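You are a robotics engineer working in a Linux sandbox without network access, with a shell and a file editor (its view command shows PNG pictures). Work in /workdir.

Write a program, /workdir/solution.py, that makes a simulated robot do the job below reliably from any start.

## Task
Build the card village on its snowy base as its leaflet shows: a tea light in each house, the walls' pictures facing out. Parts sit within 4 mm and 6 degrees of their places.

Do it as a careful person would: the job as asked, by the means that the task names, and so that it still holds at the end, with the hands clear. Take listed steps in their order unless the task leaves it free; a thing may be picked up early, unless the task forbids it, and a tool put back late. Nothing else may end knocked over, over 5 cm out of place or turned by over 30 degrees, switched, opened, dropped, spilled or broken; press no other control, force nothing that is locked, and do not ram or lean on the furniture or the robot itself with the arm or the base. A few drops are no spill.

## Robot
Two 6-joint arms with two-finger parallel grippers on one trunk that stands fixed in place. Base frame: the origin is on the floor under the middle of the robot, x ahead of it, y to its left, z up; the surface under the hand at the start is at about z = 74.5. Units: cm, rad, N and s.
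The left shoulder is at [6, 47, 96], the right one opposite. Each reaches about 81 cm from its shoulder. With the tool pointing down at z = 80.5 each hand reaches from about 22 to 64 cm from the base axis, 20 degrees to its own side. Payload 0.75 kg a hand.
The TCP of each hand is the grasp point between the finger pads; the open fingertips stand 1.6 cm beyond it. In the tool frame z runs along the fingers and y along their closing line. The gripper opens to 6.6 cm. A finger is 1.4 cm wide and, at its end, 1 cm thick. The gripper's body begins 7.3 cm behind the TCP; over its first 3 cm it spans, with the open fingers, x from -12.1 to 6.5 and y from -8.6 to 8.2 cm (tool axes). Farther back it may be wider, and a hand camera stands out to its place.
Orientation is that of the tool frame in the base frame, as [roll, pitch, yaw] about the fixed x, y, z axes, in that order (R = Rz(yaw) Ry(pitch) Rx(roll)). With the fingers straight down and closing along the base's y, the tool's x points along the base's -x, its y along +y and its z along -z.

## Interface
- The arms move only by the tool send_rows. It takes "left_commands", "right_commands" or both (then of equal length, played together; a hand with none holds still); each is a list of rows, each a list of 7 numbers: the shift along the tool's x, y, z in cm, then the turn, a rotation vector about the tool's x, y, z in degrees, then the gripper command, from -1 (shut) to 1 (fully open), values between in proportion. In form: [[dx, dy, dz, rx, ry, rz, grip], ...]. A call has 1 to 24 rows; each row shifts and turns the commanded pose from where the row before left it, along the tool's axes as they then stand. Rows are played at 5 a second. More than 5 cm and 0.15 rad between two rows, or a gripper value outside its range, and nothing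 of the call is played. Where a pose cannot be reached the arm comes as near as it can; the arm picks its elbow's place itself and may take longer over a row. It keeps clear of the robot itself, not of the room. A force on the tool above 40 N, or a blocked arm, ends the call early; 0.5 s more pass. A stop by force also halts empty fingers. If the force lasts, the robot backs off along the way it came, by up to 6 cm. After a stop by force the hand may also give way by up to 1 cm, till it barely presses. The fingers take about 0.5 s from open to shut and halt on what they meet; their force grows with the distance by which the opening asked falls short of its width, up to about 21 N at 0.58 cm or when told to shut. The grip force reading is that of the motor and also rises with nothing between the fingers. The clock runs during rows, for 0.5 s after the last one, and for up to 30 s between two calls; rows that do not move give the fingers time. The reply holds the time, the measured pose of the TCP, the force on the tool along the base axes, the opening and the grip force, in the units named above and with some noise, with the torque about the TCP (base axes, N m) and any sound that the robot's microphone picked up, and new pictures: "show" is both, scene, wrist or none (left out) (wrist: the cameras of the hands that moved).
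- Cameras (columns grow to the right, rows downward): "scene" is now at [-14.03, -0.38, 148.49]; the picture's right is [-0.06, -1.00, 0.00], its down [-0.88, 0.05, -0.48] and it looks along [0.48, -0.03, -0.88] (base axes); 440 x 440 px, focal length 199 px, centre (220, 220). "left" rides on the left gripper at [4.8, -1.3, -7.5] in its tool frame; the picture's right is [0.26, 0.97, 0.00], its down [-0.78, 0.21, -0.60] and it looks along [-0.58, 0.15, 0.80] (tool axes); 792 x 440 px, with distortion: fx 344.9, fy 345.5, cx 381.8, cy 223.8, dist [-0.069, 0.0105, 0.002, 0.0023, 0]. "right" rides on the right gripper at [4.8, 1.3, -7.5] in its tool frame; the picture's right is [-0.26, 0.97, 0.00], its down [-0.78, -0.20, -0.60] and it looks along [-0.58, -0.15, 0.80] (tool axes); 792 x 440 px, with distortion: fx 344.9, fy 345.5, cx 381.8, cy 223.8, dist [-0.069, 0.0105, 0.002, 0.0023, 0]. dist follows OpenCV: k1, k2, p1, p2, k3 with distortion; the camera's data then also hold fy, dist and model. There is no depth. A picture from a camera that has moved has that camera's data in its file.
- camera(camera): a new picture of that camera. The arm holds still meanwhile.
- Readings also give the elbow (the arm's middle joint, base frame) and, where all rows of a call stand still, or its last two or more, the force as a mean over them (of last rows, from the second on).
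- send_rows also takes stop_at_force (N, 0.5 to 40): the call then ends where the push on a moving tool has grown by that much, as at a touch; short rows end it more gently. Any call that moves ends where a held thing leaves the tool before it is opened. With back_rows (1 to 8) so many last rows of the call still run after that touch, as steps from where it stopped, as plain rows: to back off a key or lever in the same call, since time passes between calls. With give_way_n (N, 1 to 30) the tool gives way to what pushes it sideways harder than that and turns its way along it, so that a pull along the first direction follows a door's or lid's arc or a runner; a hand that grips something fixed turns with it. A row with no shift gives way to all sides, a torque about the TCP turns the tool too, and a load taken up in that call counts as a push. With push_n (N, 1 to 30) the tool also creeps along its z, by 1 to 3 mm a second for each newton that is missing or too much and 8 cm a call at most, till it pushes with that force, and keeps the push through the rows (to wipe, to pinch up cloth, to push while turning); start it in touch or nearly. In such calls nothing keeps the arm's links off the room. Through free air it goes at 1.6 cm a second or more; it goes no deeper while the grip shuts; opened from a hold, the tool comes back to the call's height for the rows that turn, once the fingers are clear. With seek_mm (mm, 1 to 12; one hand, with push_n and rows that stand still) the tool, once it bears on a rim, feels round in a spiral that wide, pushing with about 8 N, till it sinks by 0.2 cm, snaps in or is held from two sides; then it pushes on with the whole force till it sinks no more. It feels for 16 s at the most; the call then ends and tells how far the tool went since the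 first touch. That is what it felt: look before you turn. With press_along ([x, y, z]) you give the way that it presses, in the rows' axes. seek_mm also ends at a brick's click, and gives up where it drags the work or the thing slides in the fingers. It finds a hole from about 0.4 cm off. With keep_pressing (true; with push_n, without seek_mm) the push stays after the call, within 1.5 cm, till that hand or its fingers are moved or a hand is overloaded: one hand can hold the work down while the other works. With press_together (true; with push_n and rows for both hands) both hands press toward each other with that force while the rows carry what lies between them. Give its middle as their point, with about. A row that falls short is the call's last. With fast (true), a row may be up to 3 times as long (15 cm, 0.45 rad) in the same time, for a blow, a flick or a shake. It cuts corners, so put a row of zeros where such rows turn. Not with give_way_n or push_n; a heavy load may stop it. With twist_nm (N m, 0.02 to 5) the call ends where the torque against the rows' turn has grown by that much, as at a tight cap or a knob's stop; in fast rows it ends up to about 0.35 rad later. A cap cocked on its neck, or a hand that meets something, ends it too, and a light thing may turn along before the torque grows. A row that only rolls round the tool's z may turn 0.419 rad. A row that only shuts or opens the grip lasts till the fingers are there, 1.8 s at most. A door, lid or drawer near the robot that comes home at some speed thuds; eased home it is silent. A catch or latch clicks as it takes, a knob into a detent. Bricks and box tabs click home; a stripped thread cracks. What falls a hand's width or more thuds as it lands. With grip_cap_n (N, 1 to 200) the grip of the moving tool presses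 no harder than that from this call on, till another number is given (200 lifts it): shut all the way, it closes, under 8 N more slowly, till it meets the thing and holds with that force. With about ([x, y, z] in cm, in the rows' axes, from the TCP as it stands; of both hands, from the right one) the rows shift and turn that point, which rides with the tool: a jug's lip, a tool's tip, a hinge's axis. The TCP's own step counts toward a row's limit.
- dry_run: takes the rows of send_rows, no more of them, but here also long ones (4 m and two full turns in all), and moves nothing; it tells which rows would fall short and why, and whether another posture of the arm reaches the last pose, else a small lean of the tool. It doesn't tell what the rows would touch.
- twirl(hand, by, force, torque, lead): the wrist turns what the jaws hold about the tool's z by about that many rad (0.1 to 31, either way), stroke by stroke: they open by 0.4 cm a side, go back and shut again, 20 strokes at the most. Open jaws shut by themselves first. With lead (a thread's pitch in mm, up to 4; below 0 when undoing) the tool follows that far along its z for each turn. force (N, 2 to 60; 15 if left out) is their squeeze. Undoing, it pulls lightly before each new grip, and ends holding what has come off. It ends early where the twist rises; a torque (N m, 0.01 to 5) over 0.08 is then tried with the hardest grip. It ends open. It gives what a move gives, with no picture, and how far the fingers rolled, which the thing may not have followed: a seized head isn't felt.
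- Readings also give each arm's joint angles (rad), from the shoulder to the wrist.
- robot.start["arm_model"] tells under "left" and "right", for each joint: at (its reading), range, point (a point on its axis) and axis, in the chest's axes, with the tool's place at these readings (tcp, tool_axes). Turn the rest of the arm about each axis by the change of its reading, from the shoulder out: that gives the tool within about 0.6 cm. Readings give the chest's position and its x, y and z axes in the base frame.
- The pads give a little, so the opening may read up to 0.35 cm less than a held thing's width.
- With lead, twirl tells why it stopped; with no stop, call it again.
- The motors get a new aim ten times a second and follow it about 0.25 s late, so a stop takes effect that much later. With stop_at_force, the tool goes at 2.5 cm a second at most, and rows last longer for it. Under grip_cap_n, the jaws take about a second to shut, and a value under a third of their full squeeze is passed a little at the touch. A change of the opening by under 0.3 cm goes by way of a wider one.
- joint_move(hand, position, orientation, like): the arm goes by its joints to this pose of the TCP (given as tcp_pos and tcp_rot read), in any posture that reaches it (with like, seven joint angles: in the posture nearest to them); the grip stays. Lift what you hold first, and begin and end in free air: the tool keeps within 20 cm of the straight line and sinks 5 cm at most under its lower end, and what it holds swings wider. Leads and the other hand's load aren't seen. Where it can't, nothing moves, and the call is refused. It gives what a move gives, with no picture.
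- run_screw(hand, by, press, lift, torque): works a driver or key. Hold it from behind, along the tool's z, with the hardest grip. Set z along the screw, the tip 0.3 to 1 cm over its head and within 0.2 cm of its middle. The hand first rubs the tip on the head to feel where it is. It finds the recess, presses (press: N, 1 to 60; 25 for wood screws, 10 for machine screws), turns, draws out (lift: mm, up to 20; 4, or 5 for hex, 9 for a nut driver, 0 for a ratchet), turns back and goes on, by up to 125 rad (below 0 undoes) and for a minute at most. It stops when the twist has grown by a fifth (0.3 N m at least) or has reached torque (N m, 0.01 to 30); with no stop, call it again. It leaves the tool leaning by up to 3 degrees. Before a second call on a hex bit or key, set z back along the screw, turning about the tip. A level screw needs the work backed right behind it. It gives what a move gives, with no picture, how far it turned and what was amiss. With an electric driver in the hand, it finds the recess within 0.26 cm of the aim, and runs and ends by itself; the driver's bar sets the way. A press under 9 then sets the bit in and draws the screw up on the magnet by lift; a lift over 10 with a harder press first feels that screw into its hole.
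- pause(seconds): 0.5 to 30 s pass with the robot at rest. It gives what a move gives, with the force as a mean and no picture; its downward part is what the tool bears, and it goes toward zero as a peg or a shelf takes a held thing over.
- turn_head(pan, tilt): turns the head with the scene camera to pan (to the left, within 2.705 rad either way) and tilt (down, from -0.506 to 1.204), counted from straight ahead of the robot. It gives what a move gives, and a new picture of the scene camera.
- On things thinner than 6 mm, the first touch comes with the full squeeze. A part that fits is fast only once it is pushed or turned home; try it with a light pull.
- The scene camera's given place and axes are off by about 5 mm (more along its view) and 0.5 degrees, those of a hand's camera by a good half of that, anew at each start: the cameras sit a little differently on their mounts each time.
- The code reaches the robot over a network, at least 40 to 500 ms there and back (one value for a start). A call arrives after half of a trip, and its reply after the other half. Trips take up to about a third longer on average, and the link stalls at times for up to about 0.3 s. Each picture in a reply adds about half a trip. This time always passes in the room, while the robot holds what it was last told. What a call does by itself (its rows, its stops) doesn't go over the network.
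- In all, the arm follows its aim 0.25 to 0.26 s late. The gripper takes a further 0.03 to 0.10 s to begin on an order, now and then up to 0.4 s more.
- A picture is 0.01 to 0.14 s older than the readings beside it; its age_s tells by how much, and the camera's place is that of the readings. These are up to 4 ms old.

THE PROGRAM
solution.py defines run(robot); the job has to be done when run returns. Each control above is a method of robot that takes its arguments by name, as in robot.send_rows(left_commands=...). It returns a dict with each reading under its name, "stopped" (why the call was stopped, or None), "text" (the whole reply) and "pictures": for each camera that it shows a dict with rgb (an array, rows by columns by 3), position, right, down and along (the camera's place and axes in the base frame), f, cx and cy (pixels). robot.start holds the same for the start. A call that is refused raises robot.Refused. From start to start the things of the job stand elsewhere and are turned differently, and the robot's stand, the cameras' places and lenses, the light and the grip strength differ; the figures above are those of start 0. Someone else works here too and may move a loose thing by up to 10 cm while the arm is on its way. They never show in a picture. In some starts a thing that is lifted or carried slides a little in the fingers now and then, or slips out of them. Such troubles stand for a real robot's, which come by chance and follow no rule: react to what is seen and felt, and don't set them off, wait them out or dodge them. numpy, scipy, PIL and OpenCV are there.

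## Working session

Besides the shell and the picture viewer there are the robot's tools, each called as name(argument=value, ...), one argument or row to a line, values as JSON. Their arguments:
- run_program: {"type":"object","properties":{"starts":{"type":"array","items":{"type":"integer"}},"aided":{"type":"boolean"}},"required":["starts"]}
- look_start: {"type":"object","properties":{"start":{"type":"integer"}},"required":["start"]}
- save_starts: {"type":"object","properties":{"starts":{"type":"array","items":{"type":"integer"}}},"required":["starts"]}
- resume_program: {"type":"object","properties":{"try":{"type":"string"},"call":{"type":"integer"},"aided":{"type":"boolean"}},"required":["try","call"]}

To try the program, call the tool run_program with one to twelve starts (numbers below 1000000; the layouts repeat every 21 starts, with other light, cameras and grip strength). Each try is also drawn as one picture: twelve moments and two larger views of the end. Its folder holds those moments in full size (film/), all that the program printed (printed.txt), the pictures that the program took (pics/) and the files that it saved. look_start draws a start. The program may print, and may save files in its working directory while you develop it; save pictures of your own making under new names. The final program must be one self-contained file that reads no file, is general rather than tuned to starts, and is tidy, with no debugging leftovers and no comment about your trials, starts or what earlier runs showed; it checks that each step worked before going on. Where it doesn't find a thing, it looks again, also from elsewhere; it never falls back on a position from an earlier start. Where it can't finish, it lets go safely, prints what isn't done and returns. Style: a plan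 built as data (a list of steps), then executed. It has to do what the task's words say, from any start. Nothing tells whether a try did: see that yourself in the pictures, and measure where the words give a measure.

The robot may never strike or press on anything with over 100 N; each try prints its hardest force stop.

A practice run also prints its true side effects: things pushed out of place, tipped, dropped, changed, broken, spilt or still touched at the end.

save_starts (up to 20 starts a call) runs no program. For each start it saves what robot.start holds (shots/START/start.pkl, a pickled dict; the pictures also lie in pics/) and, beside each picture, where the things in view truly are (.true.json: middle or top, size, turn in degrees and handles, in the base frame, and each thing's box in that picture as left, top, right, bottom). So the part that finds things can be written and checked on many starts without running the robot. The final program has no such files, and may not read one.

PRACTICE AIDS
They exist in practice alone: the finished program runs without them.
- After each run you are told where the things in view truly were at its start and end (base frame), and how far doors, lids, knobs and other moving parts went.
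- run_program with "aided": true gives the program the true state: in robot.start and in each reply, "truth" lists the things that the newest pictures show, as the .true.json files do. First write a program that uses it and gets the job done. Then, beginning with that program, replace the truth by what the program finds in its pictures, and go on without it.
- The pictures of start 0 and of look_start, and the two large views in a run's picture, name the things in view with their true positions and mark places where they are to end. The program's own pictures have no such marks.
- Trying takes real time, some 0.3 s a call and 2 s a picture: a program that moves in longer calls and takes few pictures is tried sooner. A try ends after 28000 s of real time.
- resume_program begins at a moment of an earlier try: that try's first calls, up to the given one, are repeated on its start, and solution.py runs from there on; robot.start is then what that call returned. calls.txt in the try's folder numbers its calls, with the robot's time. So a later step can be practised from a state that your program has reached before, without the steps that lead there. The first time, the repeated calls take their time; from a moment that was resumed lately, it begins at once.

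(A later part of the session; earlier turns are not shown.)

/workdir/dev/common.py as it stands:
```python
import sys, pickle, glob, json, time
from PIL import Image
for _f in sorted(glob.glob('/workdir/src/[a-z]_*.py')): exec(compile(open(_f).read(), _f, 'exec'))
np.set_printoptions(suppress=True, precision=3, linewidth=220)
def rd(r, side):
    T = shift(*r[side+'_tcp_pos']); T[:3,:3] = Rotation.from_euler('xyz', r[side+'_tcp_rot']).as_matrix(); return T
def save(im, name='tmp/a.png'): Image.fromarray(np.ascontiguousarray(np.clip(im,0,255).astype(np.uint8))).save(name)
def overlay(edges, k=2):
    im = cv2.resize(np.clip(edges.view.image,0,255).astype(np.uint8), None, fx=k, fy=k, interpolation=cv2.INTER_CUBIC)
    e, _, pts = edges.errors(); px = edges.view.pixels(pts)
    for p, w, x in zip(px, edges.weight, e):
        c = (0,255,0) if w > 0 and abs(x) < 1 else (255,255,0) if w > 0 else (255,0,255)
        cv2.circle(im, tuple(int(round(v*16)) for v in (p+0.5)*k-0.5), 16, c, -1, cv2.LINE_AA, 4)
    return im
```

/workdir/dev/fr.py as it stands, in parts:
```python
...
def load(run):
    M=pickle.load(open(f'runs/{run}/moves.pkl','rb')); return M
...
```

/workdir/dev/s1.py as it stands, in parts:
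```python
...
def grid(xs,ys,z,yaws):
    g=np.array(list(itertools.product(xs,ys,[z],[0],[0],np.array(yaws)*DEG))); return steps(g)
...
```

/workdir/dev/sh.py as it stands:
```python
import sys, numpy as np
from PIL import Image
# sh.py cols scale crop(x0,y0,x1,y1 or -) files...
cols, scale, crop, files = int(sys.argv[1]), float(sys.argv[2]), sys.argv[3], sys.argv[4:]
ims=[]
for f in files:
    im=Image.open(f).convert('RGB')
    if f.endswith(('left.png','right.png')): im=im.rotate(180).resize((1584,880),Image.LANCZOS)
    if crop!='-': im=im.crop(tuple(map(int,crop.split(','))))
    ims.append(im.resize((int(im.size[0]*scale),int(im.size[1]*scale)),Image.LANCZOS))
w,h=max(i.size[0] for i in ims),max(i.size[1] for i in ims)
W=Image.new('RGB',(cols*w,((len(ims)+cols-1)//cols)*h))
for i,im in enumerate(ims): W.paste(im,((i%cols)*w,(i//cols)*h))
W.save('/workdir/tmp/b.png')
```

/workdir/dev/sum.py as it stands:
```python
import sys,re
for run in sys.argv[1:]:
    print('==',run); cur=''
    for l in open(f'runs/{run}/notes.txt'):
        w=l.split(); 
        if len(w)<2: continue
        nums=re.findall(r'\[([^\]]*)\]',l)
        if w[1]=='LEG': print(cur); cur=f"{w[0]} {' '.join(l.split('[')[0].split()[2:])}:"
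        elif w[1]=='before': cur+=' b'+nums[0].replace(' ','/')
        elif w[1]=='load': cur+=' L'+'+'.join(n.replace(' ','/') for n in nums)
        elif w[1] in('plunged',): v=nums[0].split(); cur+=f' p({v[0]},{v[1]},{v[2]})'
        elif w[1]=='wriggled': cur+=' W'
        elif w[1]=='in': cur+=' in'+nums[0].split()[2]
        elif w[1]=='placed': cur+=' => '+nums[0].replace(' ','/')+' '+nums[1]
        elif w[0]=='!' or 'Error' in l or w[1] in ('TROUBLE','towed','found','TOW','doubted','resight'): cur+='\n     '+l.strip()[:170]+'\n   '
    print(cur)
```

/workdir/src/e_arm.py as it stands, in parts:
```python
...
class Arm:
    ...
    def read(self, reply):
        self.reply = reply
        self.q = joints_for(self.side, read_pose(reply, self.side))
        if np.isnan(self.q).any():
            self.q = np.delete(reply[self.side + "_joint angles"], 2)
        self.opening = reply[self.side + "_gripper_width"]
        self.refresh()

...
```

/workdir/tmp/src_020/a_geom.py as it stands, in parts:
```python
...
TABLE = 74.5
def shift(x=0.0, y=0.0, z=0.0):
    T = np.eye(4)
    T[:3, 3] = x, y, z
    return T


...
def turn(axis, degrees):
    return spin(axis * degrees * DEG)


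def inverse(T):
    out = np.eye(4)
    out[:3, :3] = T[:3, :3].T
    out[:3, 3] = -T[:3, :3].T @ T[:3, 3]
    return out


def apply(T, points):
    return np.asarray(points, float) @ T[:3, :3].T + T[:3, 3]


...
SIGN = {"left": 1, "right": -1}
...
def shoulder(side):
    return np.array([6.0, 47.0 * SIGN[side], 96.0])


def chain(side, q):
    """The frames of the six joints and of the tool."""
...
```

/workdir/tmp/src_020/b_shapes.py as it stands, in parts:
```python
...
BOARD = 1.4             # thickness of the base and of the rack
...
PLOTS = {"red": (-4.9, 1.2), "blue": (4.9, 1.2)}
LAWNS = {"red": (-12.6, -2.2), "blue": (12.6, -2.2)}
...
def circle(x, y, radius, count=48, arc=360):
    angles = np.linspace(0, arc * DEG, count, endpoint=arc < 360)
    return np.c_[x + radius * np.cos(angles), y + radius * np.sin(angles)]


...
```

```bash
cd /workdir; cat dev/layouts.py | head -12; cat > dev/end.py <<'EOF'
# end.py: paste "truly, at the end" lines on stdin
import sys,re,numpy as np
exec(open('dev/common.py').read())
for line in sys.stdin:
    if 'middle' not in line: continue
    T=[(n.strip(),np.array(eval(c)),float(a)) for n,c,a in re.findall(r'([a-z \-]+) middle (\[[^\]]*\]), turned (-?[\d.]+)',line)]
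    _,c,a=[t for t in T if t[0].endswith('village base')][0]; B=shift(*c[:2],TABLE+BOARD)@turn(Z,a); out=[]
    for n,c,t in T:
        p=apply(inverse(B),c); k=n.split()[0]; h='red' if p[0]<0 else 'blue'; x,y=PLOTS[h]
        want={'door':(x,y-2.95),'gable':(x,y+2.95),'window':(x+2.95*np.sign(p[0]-x),y),'snowy':(x,y),'battery':(x,y),'short':LAWNS[h],'tall':LAWNS[h]}.get(k)
        if want: out.append(f"{h[0]}{k[:4]}({p[0]-want[0]:.2f},{p[1]-want[1]:.2f},z{p[2]:.1f})")
    print(line[:3],*out)
EOF
python dev/end.py <<'EOF'
21 village base middle [36.5, -3.3, 75.4], turned -81.0 degrees; snowy roof middle [37.0, 1.7, 83.3], turned 98.0 degrees; door wall middle [33.6, 1.2, 79.6], turned -81.0 degrees; gable wall middle [40.2, 2.2, 79.6], turned 99.0 degrees; window wall middle [36.5, 4.6, 78.0], turned -170.0 degrees; snowy roof middle [39.5, -8.1, 84.7], turned 98.0 degrees; door wall middle [35.6, -8.5, 80.6], turned -81.0 degrees; gable wall middle [46.1, -15.0, 76.1], turned 9.0 degrees; window wall middle [38.1, -5.4, 79.0], turned -171.0 degrees; window wall middle [38.8, -10.5, 79.0], turned 9.0 degrees; short fir half middle [32.3, 8.7, 78.5], turned -81.0 degrees; tall fir half middle [32.3, 8.7, 80.6], turned 9.0 degrees; short fir half middle [36.3, -16.1, 78.5], turned -81.0 degrees; tall fir half middle [36.3, -16.1, 80.6], turned -171.0 degrees
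22 village base middle [37.0, 4.2, 75.4], turned -87.0 degrees; snowy roof middle [37.7, 9.2, 83.3], turned -87.0 degrees; door wall middle [34.6, 9.0, 79.6], turned -87.0 degrees; gable wall middle [41.2, 9.4, 79.6], turned 93.0 degrees; window wall middle [37.8, 12.1, 78.0], turned -177.0 degrees; battery tea light middle [38.4, -0.5, 77.8], turned 162.0 degrees; snowy roof middle [38.4, -0.7, 85.3], turned -87.0 degrees; door wall middle [35.1, -0.9, 80.6], turned -87.0 degrees; gable wall middle [41.9, -0.5, 80.6], turned 93.0 degrees; window wall middle [38.3, 2.0, 79.0], turned -177.0 degrees; short fir half middle [34.1, 16.6, 78.5], turned 93.0 degrees; tall fir half middle [34.1, 16.6, 80.6], turned -177.0 degrees; short fir half middle [35.6, -8.5, 78.5], turned -87.0 degrees
23 village base middle [34.3, -14.6, 75.4], turned -90.0 degrees; door wall middle [32.5, -9.7, 79.6], turned -90.0 degrees; gable wall middle [38.8, -9.7, 79.6], turned 90.0 degrees; window wall middle [35.5, -12.7, 78.0], turned 0.0 degrees; window wall middle [35.5, -6.7, 78.0], turned 180.0 degrees; battery tea light middle [35.5, -19.4, 77.8], turned -136.0 degrees; snowy roof middle [35.6, -9.7, 83.3], turned -91.0 degrees; door wall middle [32.5, -19.5, 80.6], turned -90.0 degrees; gable wall middle [43.9, -19.4, 75.5], turned 90.0 degrees; window wall middle [35.5, -22.1, 79.0], turned 0.0 degrees; window wall middle [35.5, -16.9, 79.0], turned -180.0 degrees; short fir half middle [32.1, -2.0, 78.5], turned -90.0 degrees; tall fir half middle [32.1, -27.2, 80.6], turned 178.0 degrees; short fir half middle [32.1, -27.2, 78.5], turned 90.0 degrees; tall fir half middle [32.1, -2.0, 80.6], turned 0.0 degrees
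4 village base middle [40.6, -2.2, 75.4], turned 96.0 degrees; snowy roof middle [38.7, 2.5, 85.3], turned -84.0 degrees; door wall middle [43.2, -6.9, 79.6], turned 96.0 degrees; gable wall middle [36.6, -7.6, 79.6], turned -84.0 degrees; window wall middle [39.7, -4.3, 78.0], turned -173.0 degrees; snowy roof middle [40.0, -7.3, 83.3], turned -84.0 degrees; door wall middle [41.8, 2.9, 80.6], turned 96.0 degrees; gable wall middle [35.4, 2.2, 80.6], turned -84.0 degrees; window wall middle [38.5, 5.4, 79.0], turned -174.0 degrees; short fir half middle [41.3, 10.6, 78.5], turned -83.0 degrees; tall fir half middle [41.3, 10.6, 80.6], turned -174.0 degrees; short fir half middle [44.2, -14.5, 78.5], turned -83.0 degrees; tall fir half middle [44.2, -14.5, 80.6], turned -173.0 degrees
13 village base middle [33.4, -12.9, 75.4], turned -87.0 degrees; snowy roof middle [34.5, -8.0, 83.3], turned 93.0 degrees; door wall middle [31.1, -8.1, 79.6], turned -87.0 degrees; gable wall middle [37.7, -7.8, 79.6], turned 93.0 degrees; window wall middle [34.2, -5.0, 78.0], turned -178.0 degrees; snowy roof middle [34.7, -17.8, 85.3], turned 92.0 degrees; door wall middle [31.9, -17.9, 80.6], turned -87.0 degrees; gable wall middle [38.2, -17.6, 80.6], turned 93.0 degrees; window wall middle [35.0, -20.7, 79.0], turned 2.0 degrees; window wall middle [34.7, -14.8, 79.0], turned -177.0 degrees; short fir half middle [30.6, -0.5, 78.5], turned -87.0 degrees; tall fir half middle [30.6, -0.5, 80.6], turned 1.0 degrees; short fir half middle [31.8, -25.6, 78.5], turned -87.0 degrees; tall fir half middle [31.8, -25.6, 80.6], turned 3.0 degrees
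19 village base middle [35.8, -2.8, 75.4], turned -87.0 degrees; snowy roof middle [36.9, 2.2, 83.3], turned 92.0 degrees; door wall middle [33.8, 2.0, 79.6], turned -87.0 degrees; battery tea light middle [37.2, -7.5, 77.8], turned -28.0 degrees; snowy roof middle [37.2, -7.6, 85.3], turned 92.0 degrees; door wall middle [33.8, -7.8, 80.6], turned -87.0 degrees; gable wall middle [40.7, -7.5, 80.6], turned 93.0 degrees; window wall middle [37.1, -4.7, 79.0], turned -177.0 degrees; short fir half middle [33.0, 9.7, 78.5], turned -88.0 degrees; tall fir half middle [33.0, 9.7, 80.6], turned 2.0 degrees; short fir half middle [34.2, -15.4, 78.5], turned -87.0 degrees; tall fir half middle [34.2, -15.4, 80.6], turned 3.0 degrees
10 village base middle [34.6, -9.0, 75.4], turned -96.0 degrees; snowy roof middle [36.2, -4.3, 83.3], turned -96.0 degrees; door wall middle [33.1, -3.9, 79.6], turned -96.0 degrees; gable wall middle [39.2, -4.6, 79.6], turned 84.0 degrees; window wall middle [36.6, -1.3, 78.0], turned 174.0 degrees; snowy roof middle [35.3, -14.0, 85.3], turned -96.0 degrees; door wall middle [31.9, -13.7, 80.6], turned -96.0 degrees; gable wall middle [38.7, -14.4, 80.6], turned 84.0 degrees; window wall middle [35.6, -11.0, 79.0], turned 174.0 degrees; short fir half middle [37.5, 2.3, 76.1], turned -96.0 degrees; tall fir half middle [34.0, 2.8, 80.8], turned -5.0 degrees; short fir half middle [31.1, -21.3, 78.5], turned 84.0 degrees; tall fir half middle [31.1, -21.3, 80.6], turned -5.0 degrees
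EOF
python dev/sh.py 3 0.4 - runs/021_start21/o0{442_1,446_0,446_1,471_1,480_1,501_1,515_1,531_1,544_0}.jpg
```

```text
exec(open('dev/id1.py').read().split("if __name__")[0])
def truth(s):
    tr=[]
    for c in ('scene','left','right'):
        for t in json.load(open(f'shots/{s}/pics/000_{c}.true.json'))['things']:
            if not any(t['centre']==u['centre'] for u in tr): tr.append(t)
    return tr
def pic_pose(p):
    T=shift(*p['position']); u,_,v=np.linalg.svd(np.array([p['right'],p['down'],p['along']]).T); T[:3,:3]=u@v; return T
if __name__=='__main__':
    ims=[]
    for s in range(20):
21  rsnow(0.04,0.08,z7.4) rdoor(0.00,-0.41,z3.7) rgabl(0.05,0.36,z3.7) rwind(0.05,0.04,z2.1) bsnow(0.31,1.01,z8.8) bdoor(0.10,0.05,z4.7) bgabl(8.16,3.50,z0.2) bwind(0.37,0.05,z3.1) bwind(-0.38,-0.05,z3.1) rshor(0.09,-0.07,z2.6) rtall(0.09,-0.07,z4.7) bshor(0.01,0.00,z2.6) btall(0.01,0.00,z4.7)
22  rsnow(-0.06,-0.24,z7.4) rdoor(-0.02,-0.40,z3.7) rgabl(-0.07,0.32,z3.7) rwind(0.00,0.01,z2.1) bbatt(-0.13,-0.05,z1.9) bsnow(0.07,-0.06,z9.4) bdoor(0.09,-0.41,z4.7) bgabl(0.05,0.50,z4.7) bwind(0.32,-0.02,z3.1) rshor(0.07,-0.05,z2.6) rtall(0.07,-0.05,z4.7) bshor(0.01,0.14,z2.6)
23  rdoor(0.00,-0.05,z3.7) rgabl(0.00,0.35,z3.7) rwind(0.05,0.00,z2.1) rwind(-0.05,0.00,z2.1) bbatt(-0.10,0.00,z1.9) rsnow(0.00,0.10,z7.4) bdoor(0.00,-0.05,z4.7) bgabl(-0.10,5.45,z-0.4) bwind(-0.35,0.00,z3.1) bwind(0.35,0.00,z3.1) rshor(0.00,0.00,z2.6) btall(0.00,0.00,z4.7) bshor(0.00,0.00,z2.6) rtall(0.00,0.00,z4.7)
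4 v bsnow(-0.03,0.20,z9.4) rdoor(-0.05,-0.34,z3.7) rgabl(-0.05,0.39,z3.7) rwind(-0.04,-0.09,z2.1) rsnow(-0.11,-0.07,z7.4) bdoor(0.05,0.02,z4.7) bgabl(0.02,0.56,z4.7) bwind(-0.07,0.09,z3.1) bshor(0.06,0.17,z2.6) btall(0.06,0.17,z4.7) rshor(-0.01,-0.09,z2.6) rtall(-0.01,-0.09,z4.7)
13  rsnow(0.06,0.15,z7.4) rdoor(-0.01,-0.30,z3.7) rgabl(0.03,0.41,z3.7) rwind(0.00,0.01,z2.1) bsnow(0.06,-0.16,z9.4) bdoor(0.01,-0.01,z4.7) bgabl(0.04,0.40,z4.7) bwind(0.02,-0.01,z3.1) bwind(0.02,-0.00,z3.1) rshor(0.07,0.05,z2.6) rtall(0.07,0.05,z4.7) bshor(-0.00,-0.06,z2.6) btall(-0.00,-0.06,z4.7)
19  rsnow(-0.04,0.16,z7.4) rdoor(0.00,0.00,z3.7) bbatt(-0.13,-0.05,z1.9) bsnow(-0.03,-0.05,z9.4) bdoor(-0.01,-0.51,z4.7) bgabl(0.05,0.50,z4.7) bwind(0.02,-0.00,z3.1) rshor(-0.03,0.06,z2.6) rtall(-0.03,0.06,z4.7) bshor(-0.10,-0.06,z2.6) btall(-0.10,-0.06,z4.7)
10  rsnow(0.06,-0.10,z7.4) rdoor(-0.02,-0.27,z3.7) rgabl(0.04,-0.04,z3.7) rwind(-0.02,-0.02,z2.1) bsnow(-0.00,0.02,z9.4) bdoor(0.06,-0.44,z4.7) bgabl(0.04,0.49,z4.7) bwind(-0.07,0.00,z3.1) rshor(1.06,3.90,z0.2) rtall(0.93,0.37,z4.9) bshor(-0.00,0.00,z2.6) btall(-0.00,0.00,z4.7)
```

View /workdir/tmp/b.png

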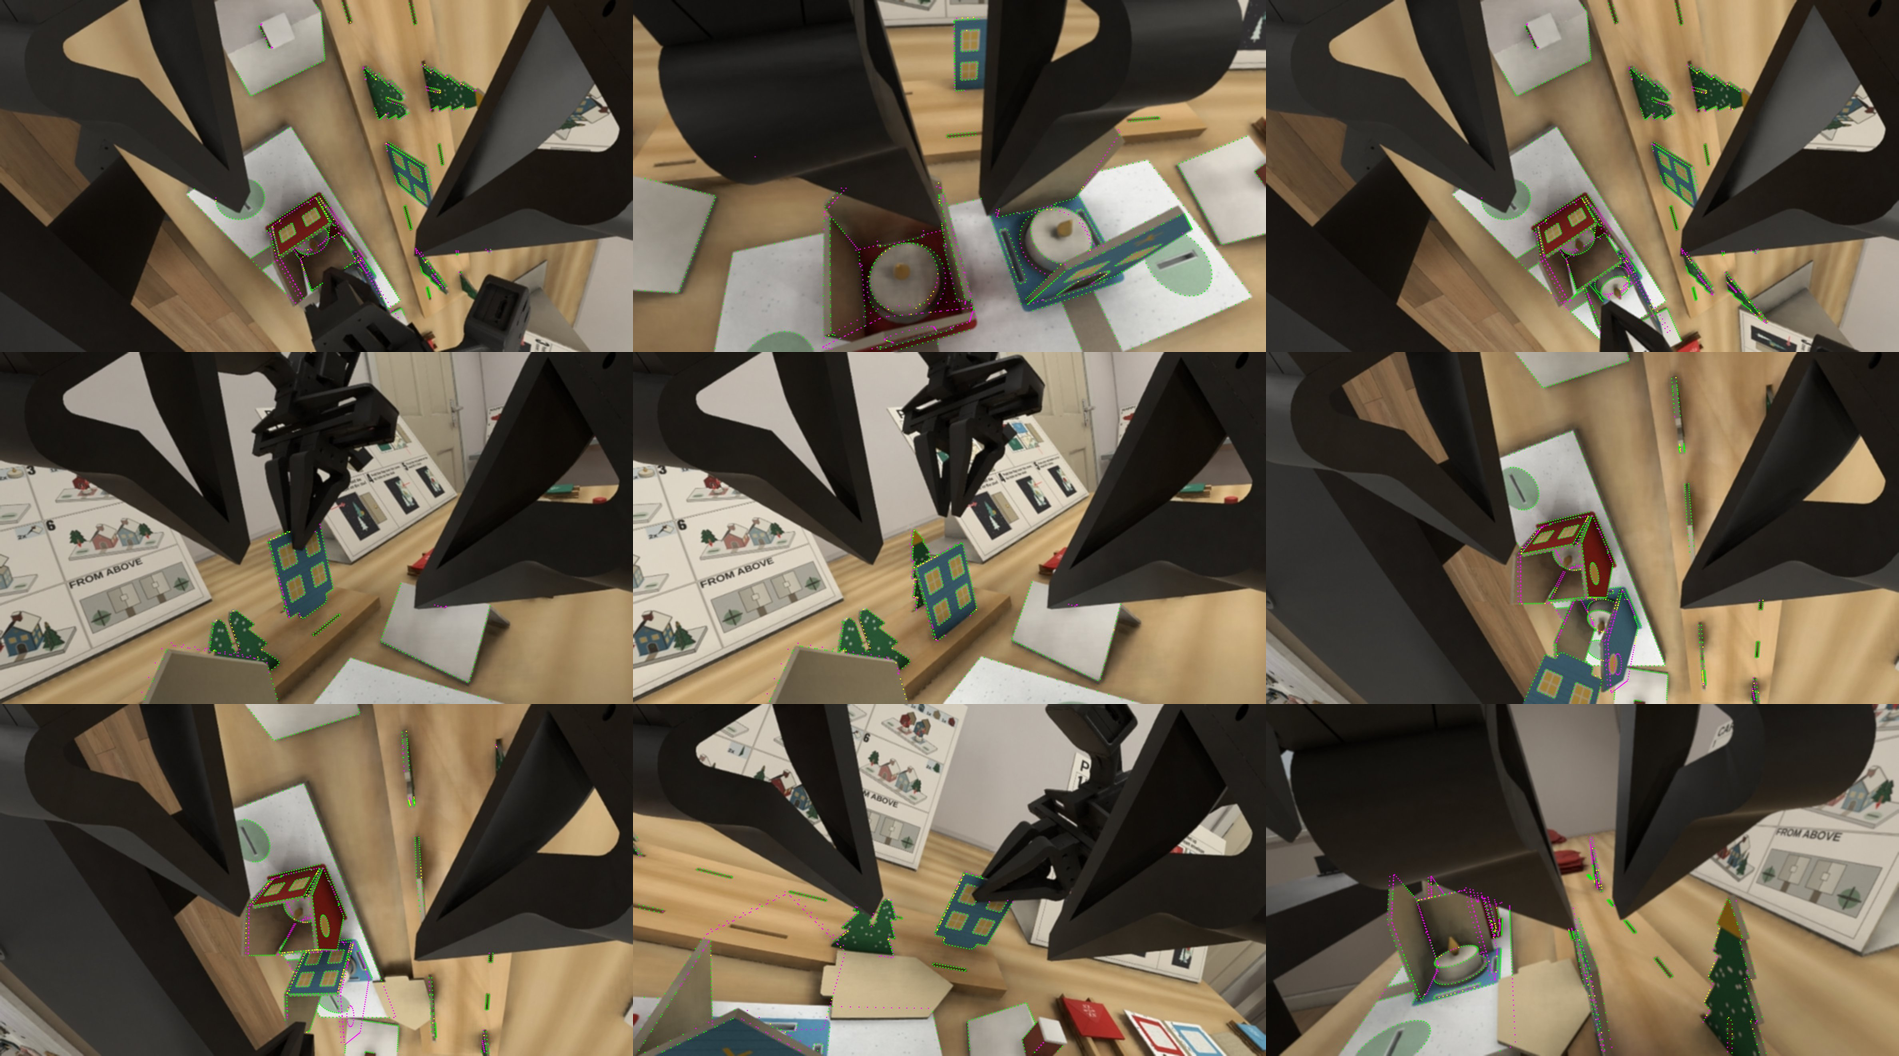

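```bash
cd /workdir; awk '$1>=488 && $1<=515' runs/021_start21/notes.txt; python dev/sum.py 021_start23 | cut -c1-330; python dev/sh.py 2 0.6 - runs/021_start21/o0{292_0,292_1,501_0,501_1,507_0,507_1}.jpg
```

```text
488 before blue window [22 24]
494 shut 0.18 [0.06 -0.02 -0.05 -0.36 0.31 -0.03]
501 load [24 25] [77 80] 0.18
501 hover [0.04 -0.39 -0.23 -0.56 -0.00 0.28] hold [0.03 0.04 -0.07 -0.11 -0.34 0.12]
503 way [0.04 -0.60 0.08 -1.26 0.02 -0.05] 0.20
504 way [-0.09 -0.02 -0.11 0.11 0.20 -0.11] 0.09
505 way [-0.09 -0.33 -0.04 -0.11 0.39 0.06] 0.09
506 way [-0.28 -0.45 -0.10 -0.68 0.86 0.08] 0.23
507 load [20 28] [134 190] 0.18
508 settled 0.91 [-0.11 -0.09 0.95 -0.04 1.01 -0.80]
509 plunged [0.07 0.03 0.14 0.10 0.56 -0.82] 0.27
510 sunk [0.05 0.01 0.00 0.16 0.34 -0.81] 0.18
511 load [4 10] [114 181] 0.18
511 in [0.05 0.02 -0.01 0.37 0.37 -0.95]
515 placed [161 229] [-0.06 0.00 -0.01 0.72 -0.03 -0.07]
515 DONE blue window
515 LEG blue window right [-0.00 0.00 -6.60 -61.56 0.00 -169.14] 3.06
== 021_start23

77 light right: b47/48 L24/48+33/45 p(0.01,0.13,0.32) W L30/45+40/45 in0.05 => 61/96 0.05 -0.03 0.04 1.30 0.00 0.00
100 light left: b48/48 L48/48+39/44 p(-0.06,-0.06,0.06) L48/48+39/42 in0.04 => 91/96 -0.10 -0.03 0.03 1.55 -0.02 -0.00
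130 red door right: b39/40 L13/13+118/138 p(0.09,-0.02,0.58) L8/13+102/121 in0.06 => 150/184 0.02 0.00 -0.05 -0.04 0.02 0.31
157 blue gable right: b40/40 L14/14+122/141 p(-0.09,0.02,0.49) L13/14+116/127 in-0.01 => 194/208 -0.02 -0.01 -0.03 0.06 -0.03 0.13
183 blue door left: b46/46 L8/12+192/199 p(0.15,0.10,0.61) W L9/12+196/208 in0.64 L8/12+195/208 p(-0.05,-0.07,0.52) L8/12+180/191 in-0.01 => 208/254 0.08 0.01 0.04 -4.58 0.35 -0.22
218 red gable right: b35/39 L24/27+74/98 p(-0.04,-0.04,0.57) L28/29+64/84 in-0.01 => 155/182 -0.00 -0.02 -0.04 -0.16 -0.00 -0.04
     256 TOW blue window right [0.10 -2.35 0.01 0.00 0.01 0.10]
    b23/24
     281 found rack [-0.16 0.13 -0.02 0.00 0.01 1.92]
   
     281 towed [0.26 1.01 -0.02 0.00 0.01 1.71]
   
281 blue window right: b23/24 L3/5+54/83
     299 resight blue window 28 94 44.40 [0.00 0.00 0.00 0.00 0.00 0.00]
    L2/5+26/89 p(0.08,-0.11,0.84) W
     304 resight blue window 13 90 24.90 [0.00 0.00 0.00 0.00 0.00 0.00]
    L2/5+11/85
     309 TROUBLE the blue window is not seen in the fingers
   
309 blue window right: L2/5+168/174 L4/5+155/173 p(-0.11,-0.10,0.73) W L4/5+135/157 in-0.03 => 184/205 -0.02 -0.01 -0.04 -0.11 -0.02 -0.06
333 blue window right: b36/42 L31/34+28/32 L25/34+20/26 p(-0.04,-0.08,0.65) L20/23+11/15 in0.02 => 16/67 0.03 0.00 -0.00 -0.29 0.05 0.03
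     367 resight blue window 16 67 87 [0.29 -0.12 -0.12 -5.02 -2.40 -0.61]
   
     367 TROUBLE the blue window sits askew
   
367 blue window right: b21/30 L28/30+57/65 L12/28+58/65 p(-0.12,-0.04,0.61) L5/20+38/60 in0.10 => 102/114 -0.01 0.01 -0.05 -0.25 -0.02 -0.02
399 red window right: b23/23 L16/17+103/112 L11/17+113/142 p(0.06,0.02,0.49) L4/9+92/126 in-0.01 => 126/162 -0.04 0.00 -0.08 0.14 -0.09 -0.16
427 red window right: b42/43 L16/16+131/148 p(0.06,-0.03,0.69) W L16/16+106/126 in-0.05 => 164/194 0.02 0.01 -0.04 0.12 0.01 -0.23
469 red window right: b23/24 L13/15+90/97 L10/14+45/66 p(-0.05,-0.03,0.09) L12/15+28/51 in0.01 => 52/92 -0.03 -0.00 -0.01 -0.01 0.01 -0.18
507 roof right: b44/47 L43/49+66/98 p(-0.05,-0.03,-0.02) L47/49+78/98 in-0.10 => 99/147 0.03 -0.00 -0.07 -0.23 0.06 0.29
532 roof right: b48/51 L60/61+63/97 p(-0.13,0.30,-0.07) L58/61+64/96 in-0.15 => 20/157 -0.03 -0.01 -0.01 1.40 0.01 0.02
     557 resight roof 20 157 130 [0.14 0.24 -0.69 6.49 -0.64 0.53]
   
     557 TROUBLE the roof sits askew
   
557 roof right: b110/122 L76/95+61/82 p(0.11,-0.11,-0.27) L71/94+76/97 in-0.32 => 47/228 -0.05 0.02 -0.00 -2.58 -0.06 -0.02
     578 resight roof 47 228 180 [0.07 -0.11 -0.62 -5.77 0.11 0.48]
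   
     578 TROUBLE the roof sits askew
   
578 roof right: b92/105 L72/105+78/95 p(-0.05,0.15,-0.11) L67/104+69/81 in-0.32 => 12/195 -0.02 -0.01 -0.01 -0.01 0.01 -0.01
     601 resight roof 12 195 152 [0.03 0.02 -0.61 8.66 0.24 0.12]
   
     601 TROUBLE the roof sits askew
   
601 roof right: b91/99 L55/75+50/96 p(0.02,-0.22,-0.21) L53/76+56/96 in-0.34 => 45/198 0.07 -0.00 -0.01 0.90 -0.02 -0.00
     623 resight roof 45 198 144 [-0.07 -0.35 -0.60 -8.24 0.89 1.31]
   
     623 TROUBLE the roof sits askew
   
623 roof right: b96/117 L63/96+66/92 p(-0.08,0.18,-0.07) L60/96+76/95 in-0.10 => 40/224 0.08 0.00 -0.01 -0.68 0.02 0.03
     650 resight roof 40 224 171 [-0.06 0.28 -0.52 9.05 -0.18 0.34]
   
     650 TROUBLE the roof sits askew
   
650 roof right: b56/61
     668 resight roof 49 130 71.70 [0.00 0.00 0.00 0.00 0.00 0.00]
    L16/34+33/96 p(0.04,0.08,-0.22)
     677 resight roof 59 137 84.70 [0.00 0.00 0.00 0.00 0.00 0.00]
    L10/39+49/98 in-0.66 => 37/174 0.05 0.00 -0.04 1.26 0.05 -0.04
     681 resight roof 37 174 98 [-0.02 -0.20 -0.58 -8.21 1.41 -1.32]
   
     681 TROUBLE the roof sits askew
   
681 roof right: b72/115 L51/87+64/97 p(-0.08,0.25,-0.40)
     703 resight roof 29 154 110 [0.01 0.88 0.02 8.71 -0.90 -1.13]
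    L61/79+47/89 in-0.78 => 40/224 -0.06 0.00 -0.01 -0.63 -0.08 -0.01
     708 resight roof 40 224 60.00 [0.00 0.00 0.00 0.00 0.00 0.00]
   
708 short right: b23/30 L24/28+53/89 p(-0.07,0.11,0.16) L24/28+45/73 in0.04 => 97/145 0.05 -0.01 0.01 0.00 0.02 -0.01
739 short left: b24/28 L19/23+79/95 p(0.02,-0.04,0.55) L19/23+66/80 in0.04 => 116/139 0.01 -0.01 0.00 0.01 -0.00 -0.01
765 tall right: b34/42 L29/38+100/141 p(-0.33,-0.50,4.50) L29/38+71/127 in-0.11 => 132/192 0.07 0.03 -0.03 -0.11 -0.01 -0.19
793 tall right: b29/30 L14/19+84/95 p(-0.23,-0.53,5.09) L14/19+64/99 in0.15 => 122/180 0.01 0.01 -0.02 0.09 0.01 -0.07 => 99/144 -0.06 -0.01 -0.02 -0.84 0.10 -0.09 => 107/167 0.03 0.01 0.01 0.09 -0.02 0.04 => 13/105 -0.05 -0.00 -0.01 -0.37 -0.04 0.01
     838 resight roof 13 105 61 [0.50 0.13 -0.91 4.72 -4.59 0.62]
   
     838 TROUBLE the roof sits askew
   
838 roof right: b23/114
     854 resight roof 55 171 127 [0.07 0.32 0.46 6.58 1.58 -1.38]
    L54/84+57/95
     855 TROUBLE the roof has slid in the fingers
   
     855 TROUBLE no hand can bring the next parts to their places
   
     855 TROUBLE no hand can bring the next parts to their places
   
     855 TROUBLE no hand can bring the next parts to their places
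   
     855 TROUBLE no hand can bring the next parts to their places
   
     855 TROUBLE no hand can bring the next parts to their places
   
     855 TROUBLE no hand can bring the next parts to their places
   
     855 TROUBLE no hand can bring the next parts to their places
   
     855 TROUBLE no hand can bring the next parts to their places
   
     855 TROUBLE no hand can bring the next parts to their places
   
     855 TROUBLE no hand can bring the next parts to their places
   
```

View /workdir/tmp/b.png

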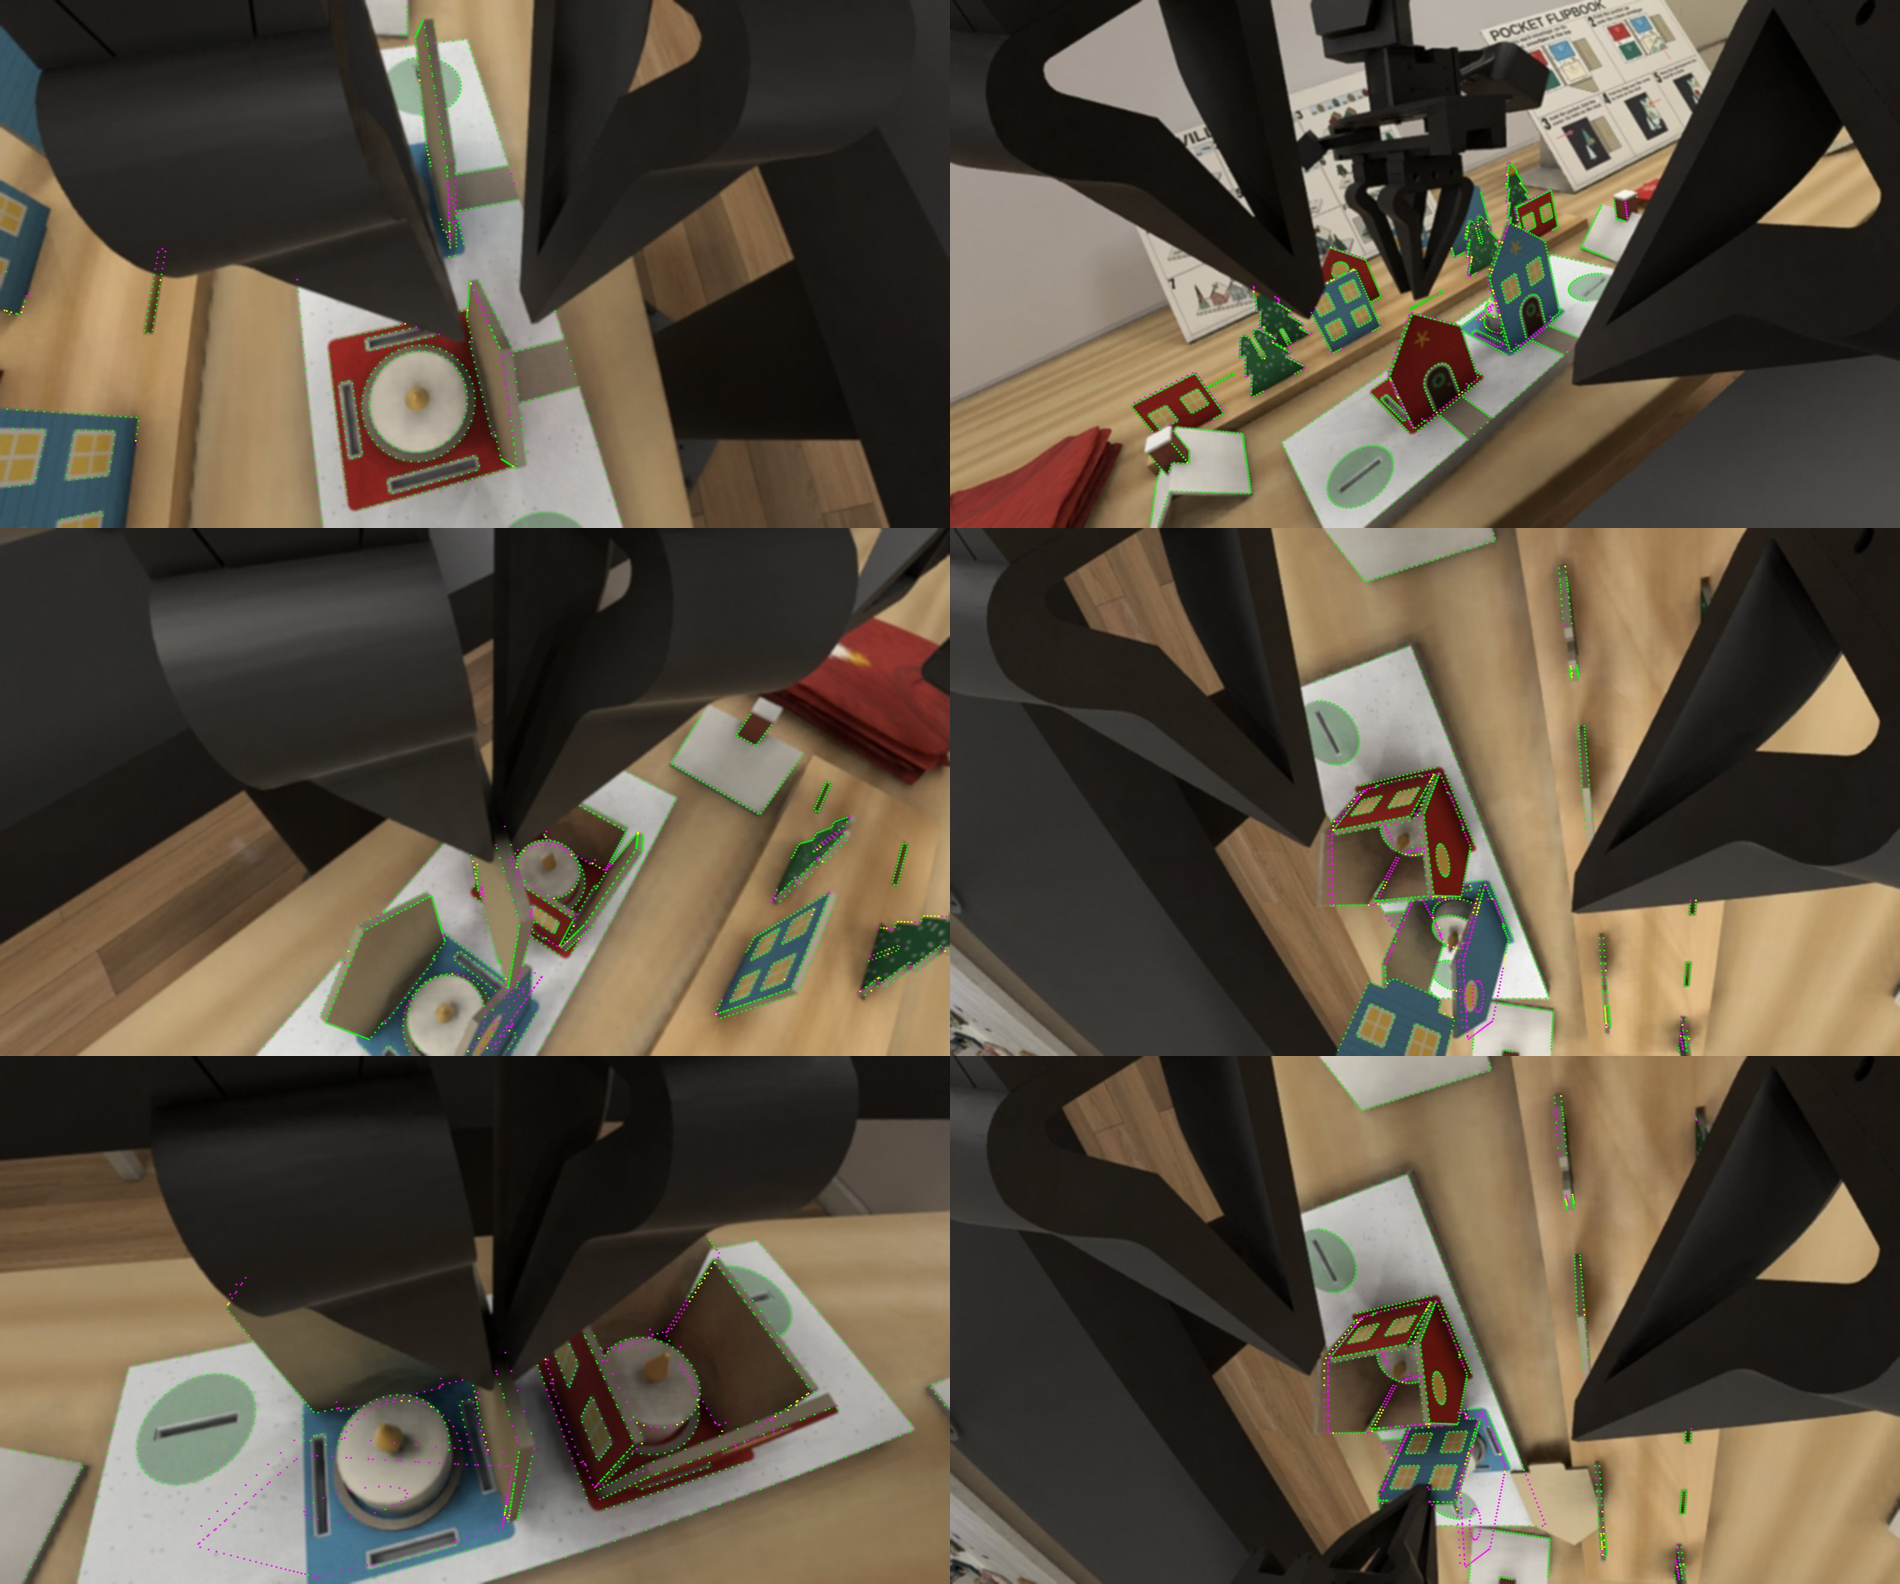

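```bash
cd /workdir; cat > dev/m9.py <<'EOF'
exec(open('dev/common.py').read())
import matplotlib; matplotlib.use('Agg'); import matplotlib.pyplot as plt
runs=sys.argv[1:]
fig,ax=plt.subplots(len(runs)*2,6,figsize=(20,3*len(runs)*2))
for k,r in enumerate(runs):
    M=pickle.load(open(f'runs/{r}/moves.pkl','rb'))
    for si,side in enumerate(SIGN):
        rows=[]
        for n,s,q,a,aims,q1,lead in M:
            if s!=side or n<75: continue
            d=aims[-1]-aims[max(len(aims)-3,0)]; mv=q1-q
            F=chain(side,q1); reach=np.hypot(*(F[-1][:2,3]-shoulder(side)[:2])); wr=np.hypot(*(F[4][:2,3]-shoulder(side)[:2]))
            rows.append(np.r_[aims[-1]-q1,mv,d,wr,len(aims)])
        A=np.array(rows)
        for j in range(6):
            ok=(abs(A[:,6+j])>0.003)&(np.sign(A[:,6+j])==np.sign(A[:,12+j]))
            ax[2*k+si,j].scatter(A[ok,18],A[ok,j]*1000,c=np.where(A[ok,6+j]>0,np.where(A[ok,19]>3,'r','orange'),np.where(A[ok,19]>3,'b','c')),s=8); ax[2*k+si,j].set_ylim(-45,20); ax[2*k+si,j].grid()
plt.tight_layout(); plt.savefig('tmp/b.png',dpi=75)
EOF
python dev/m9.py 021_start21 021_start19 2>&1 | tail -3
```

```text
    import matplotlib; matplotlib.use('Agg'); import matplotlib.pyplot as plt
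    ^^^^^^^^^^^^^^^^^
ModuleNotFoundError: No module named 'matplotlib'
```

```bash
cd /workdir; cat > dev/plot.py <<'EOF'
def panel(x,y,c,xr,yr,w=300,h=220,ys=10):
    im=np.full((h,w,3),255,np.uint8)
    for v in np.arange(np.ceil(yr[0]/ys)*ys,yr[1],ys):
        r=int(h-(v-yr[0])/(yr[1]-yr[0])*h); im[min(r,h-1)]=120 if abs(v)<1e-9 else 220; cv2.putText(im,f'{v:g}',(1,r),0,0.33,(0,0,0))
    for a,b,k in zip(x,y,c): cv2.circle(im,(int((a-xr[0])/(xr[1]-xr[0])*w),int(h-(b-yr[0])/(yr[1]-yr[0])*h)),1,k,-1)
    im[:,-1]=0; im[-1]=0
    return im
EOF
cat > dev/m9.py <<'EOF'
exec(open('dev/common.py').read()); exec(open('dev/plot.py').read())
runs=sys.argv[1:]; out=[]
for k,r in enumerate(runs):
    M=pickle.load(open(f'runs/{r}/moves.pkl','rb'))
    for si,side in enumerate(SIGN):
        rows=[]
        for n,s,q,a,aims,q1,lead in M:
            if s!=side or n<75: continue
            d=aims[-1]-aims[max(len(aims)-3,0)]; mv=q1-q
            F=chain(side,q1); wr=np.hypot(*(F[4][:2,3]-shoulder(side)[:2]))
            rows.append(np.r_[aims[-1]-q1,mv,d,wr,len(aims)])
        A=np.array(rows); ims=[]
        for j in range(6):
            B=A[(abs(A[:,6+j])>0.003)&(np.sign(A[:,6+j])==np.sign(A[:,12+j]))]
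            ims.append(panel(B[:,18],B[:,j]*1000,[((255,0,0) if b[19]>3 else (255,160,0)) if b[6+j]>0 else ((0,0,255) if b[19]>3 else (0,190,190)) for b in B],(15,62),(-45,20)))
        out.append(np.hstack(ims))
save(np.vstack(out),'tmp/b.png')
EOF
python dev/m9.py 021_start21 021_start19 021_start4 2>&1 | tail -3
```

```text
(no output)
```

View /workdir/tmp/b.png

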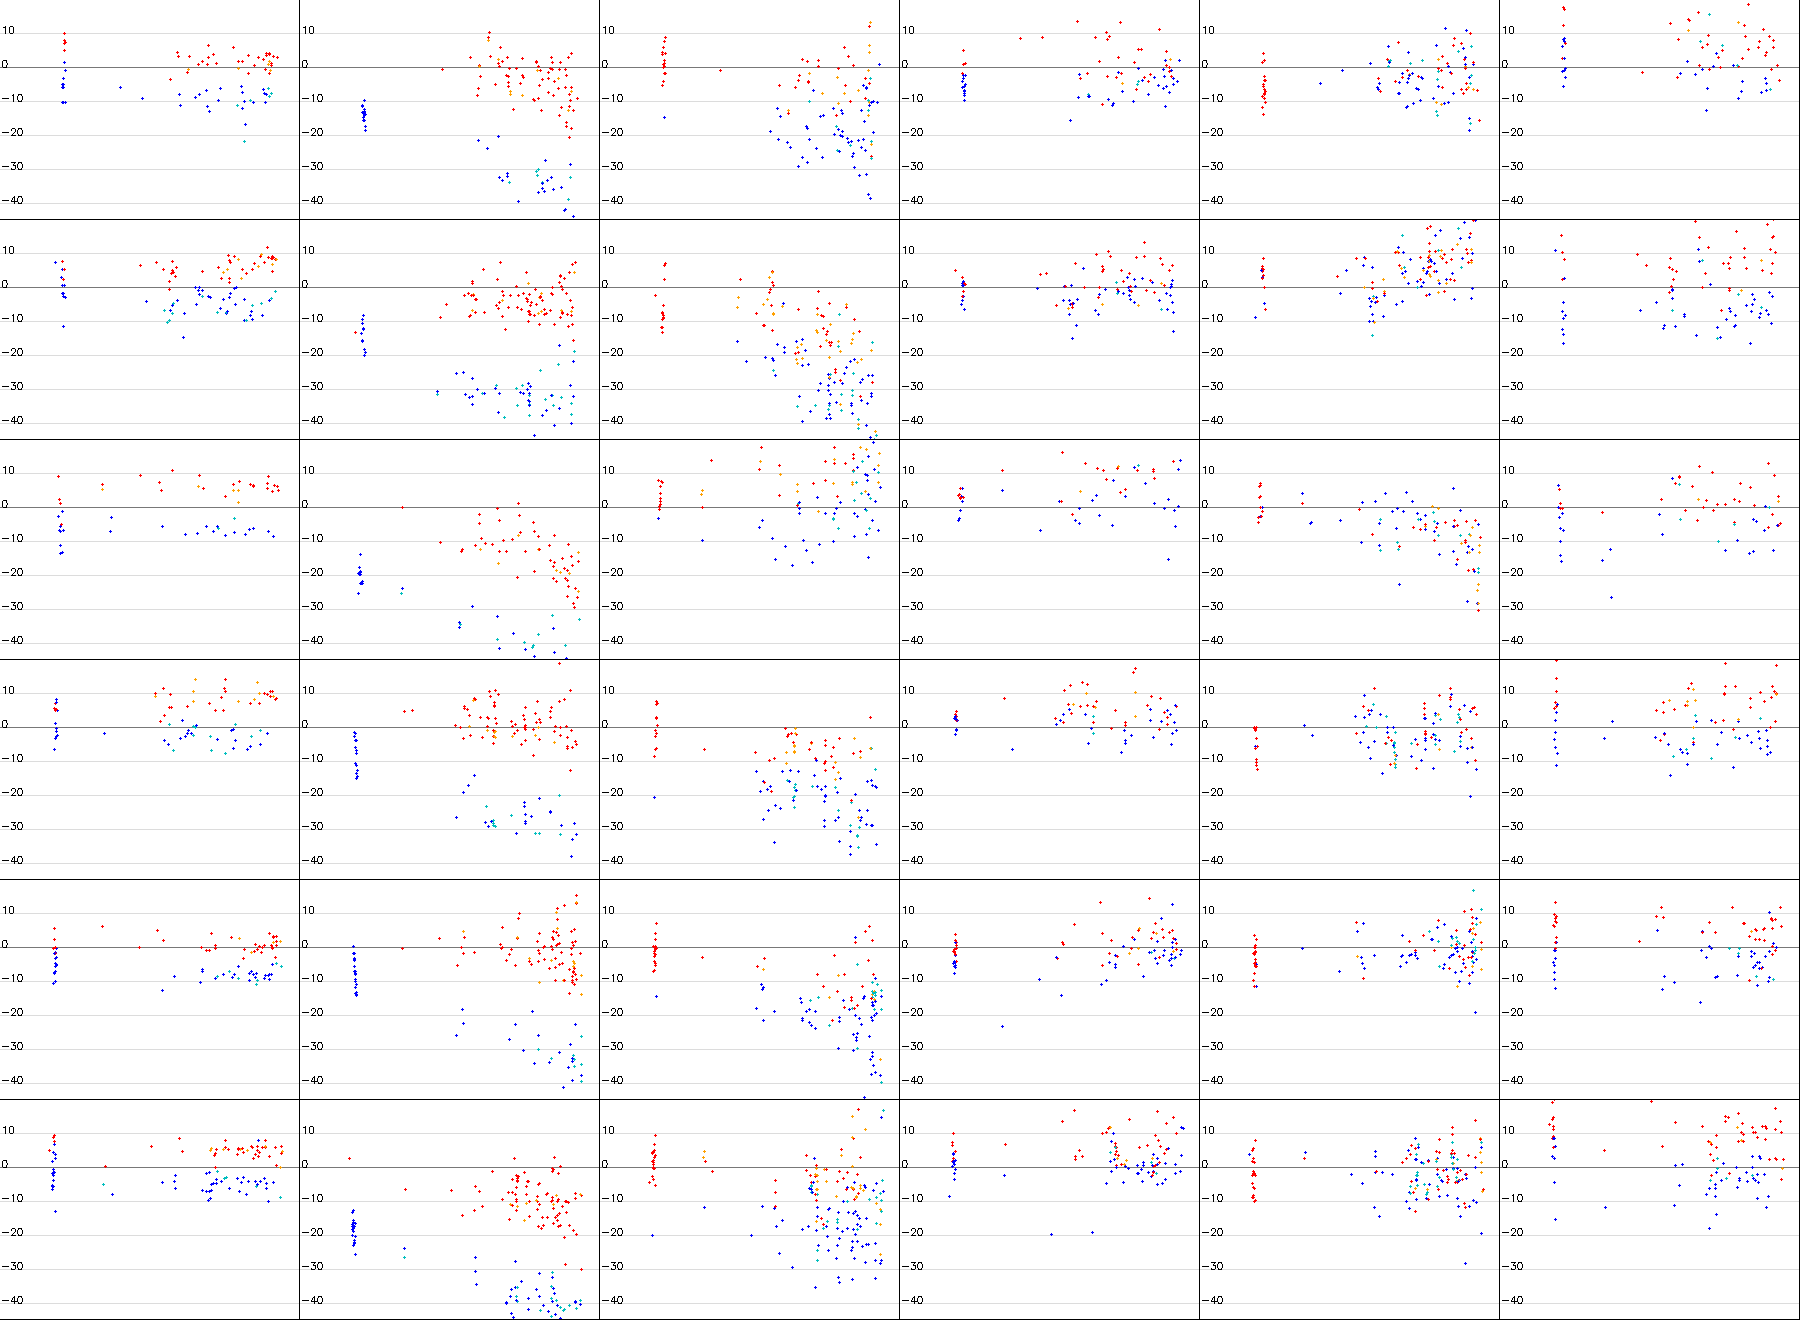

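```bash
cd /workdir; sed -e 's/rows.append(np.r_\[aims\[-1\]-q1,mv,d,wr,len(aims)\])/rows.append(np.r_[aims[-1]-q1,mv,d,n,len(aims)])/; s/(15,62)/(60,860)/; s/,(-45,20)))/,(-45,20),w=620,h=200))/; s/for j in range(6)/for j in (0,2,5)/' dev/m9.py > dev/m10.py; python dev/m10.py 021_start21 021_start19 021_start4 2>&1 | tail -3
```

```text
(no output)
```

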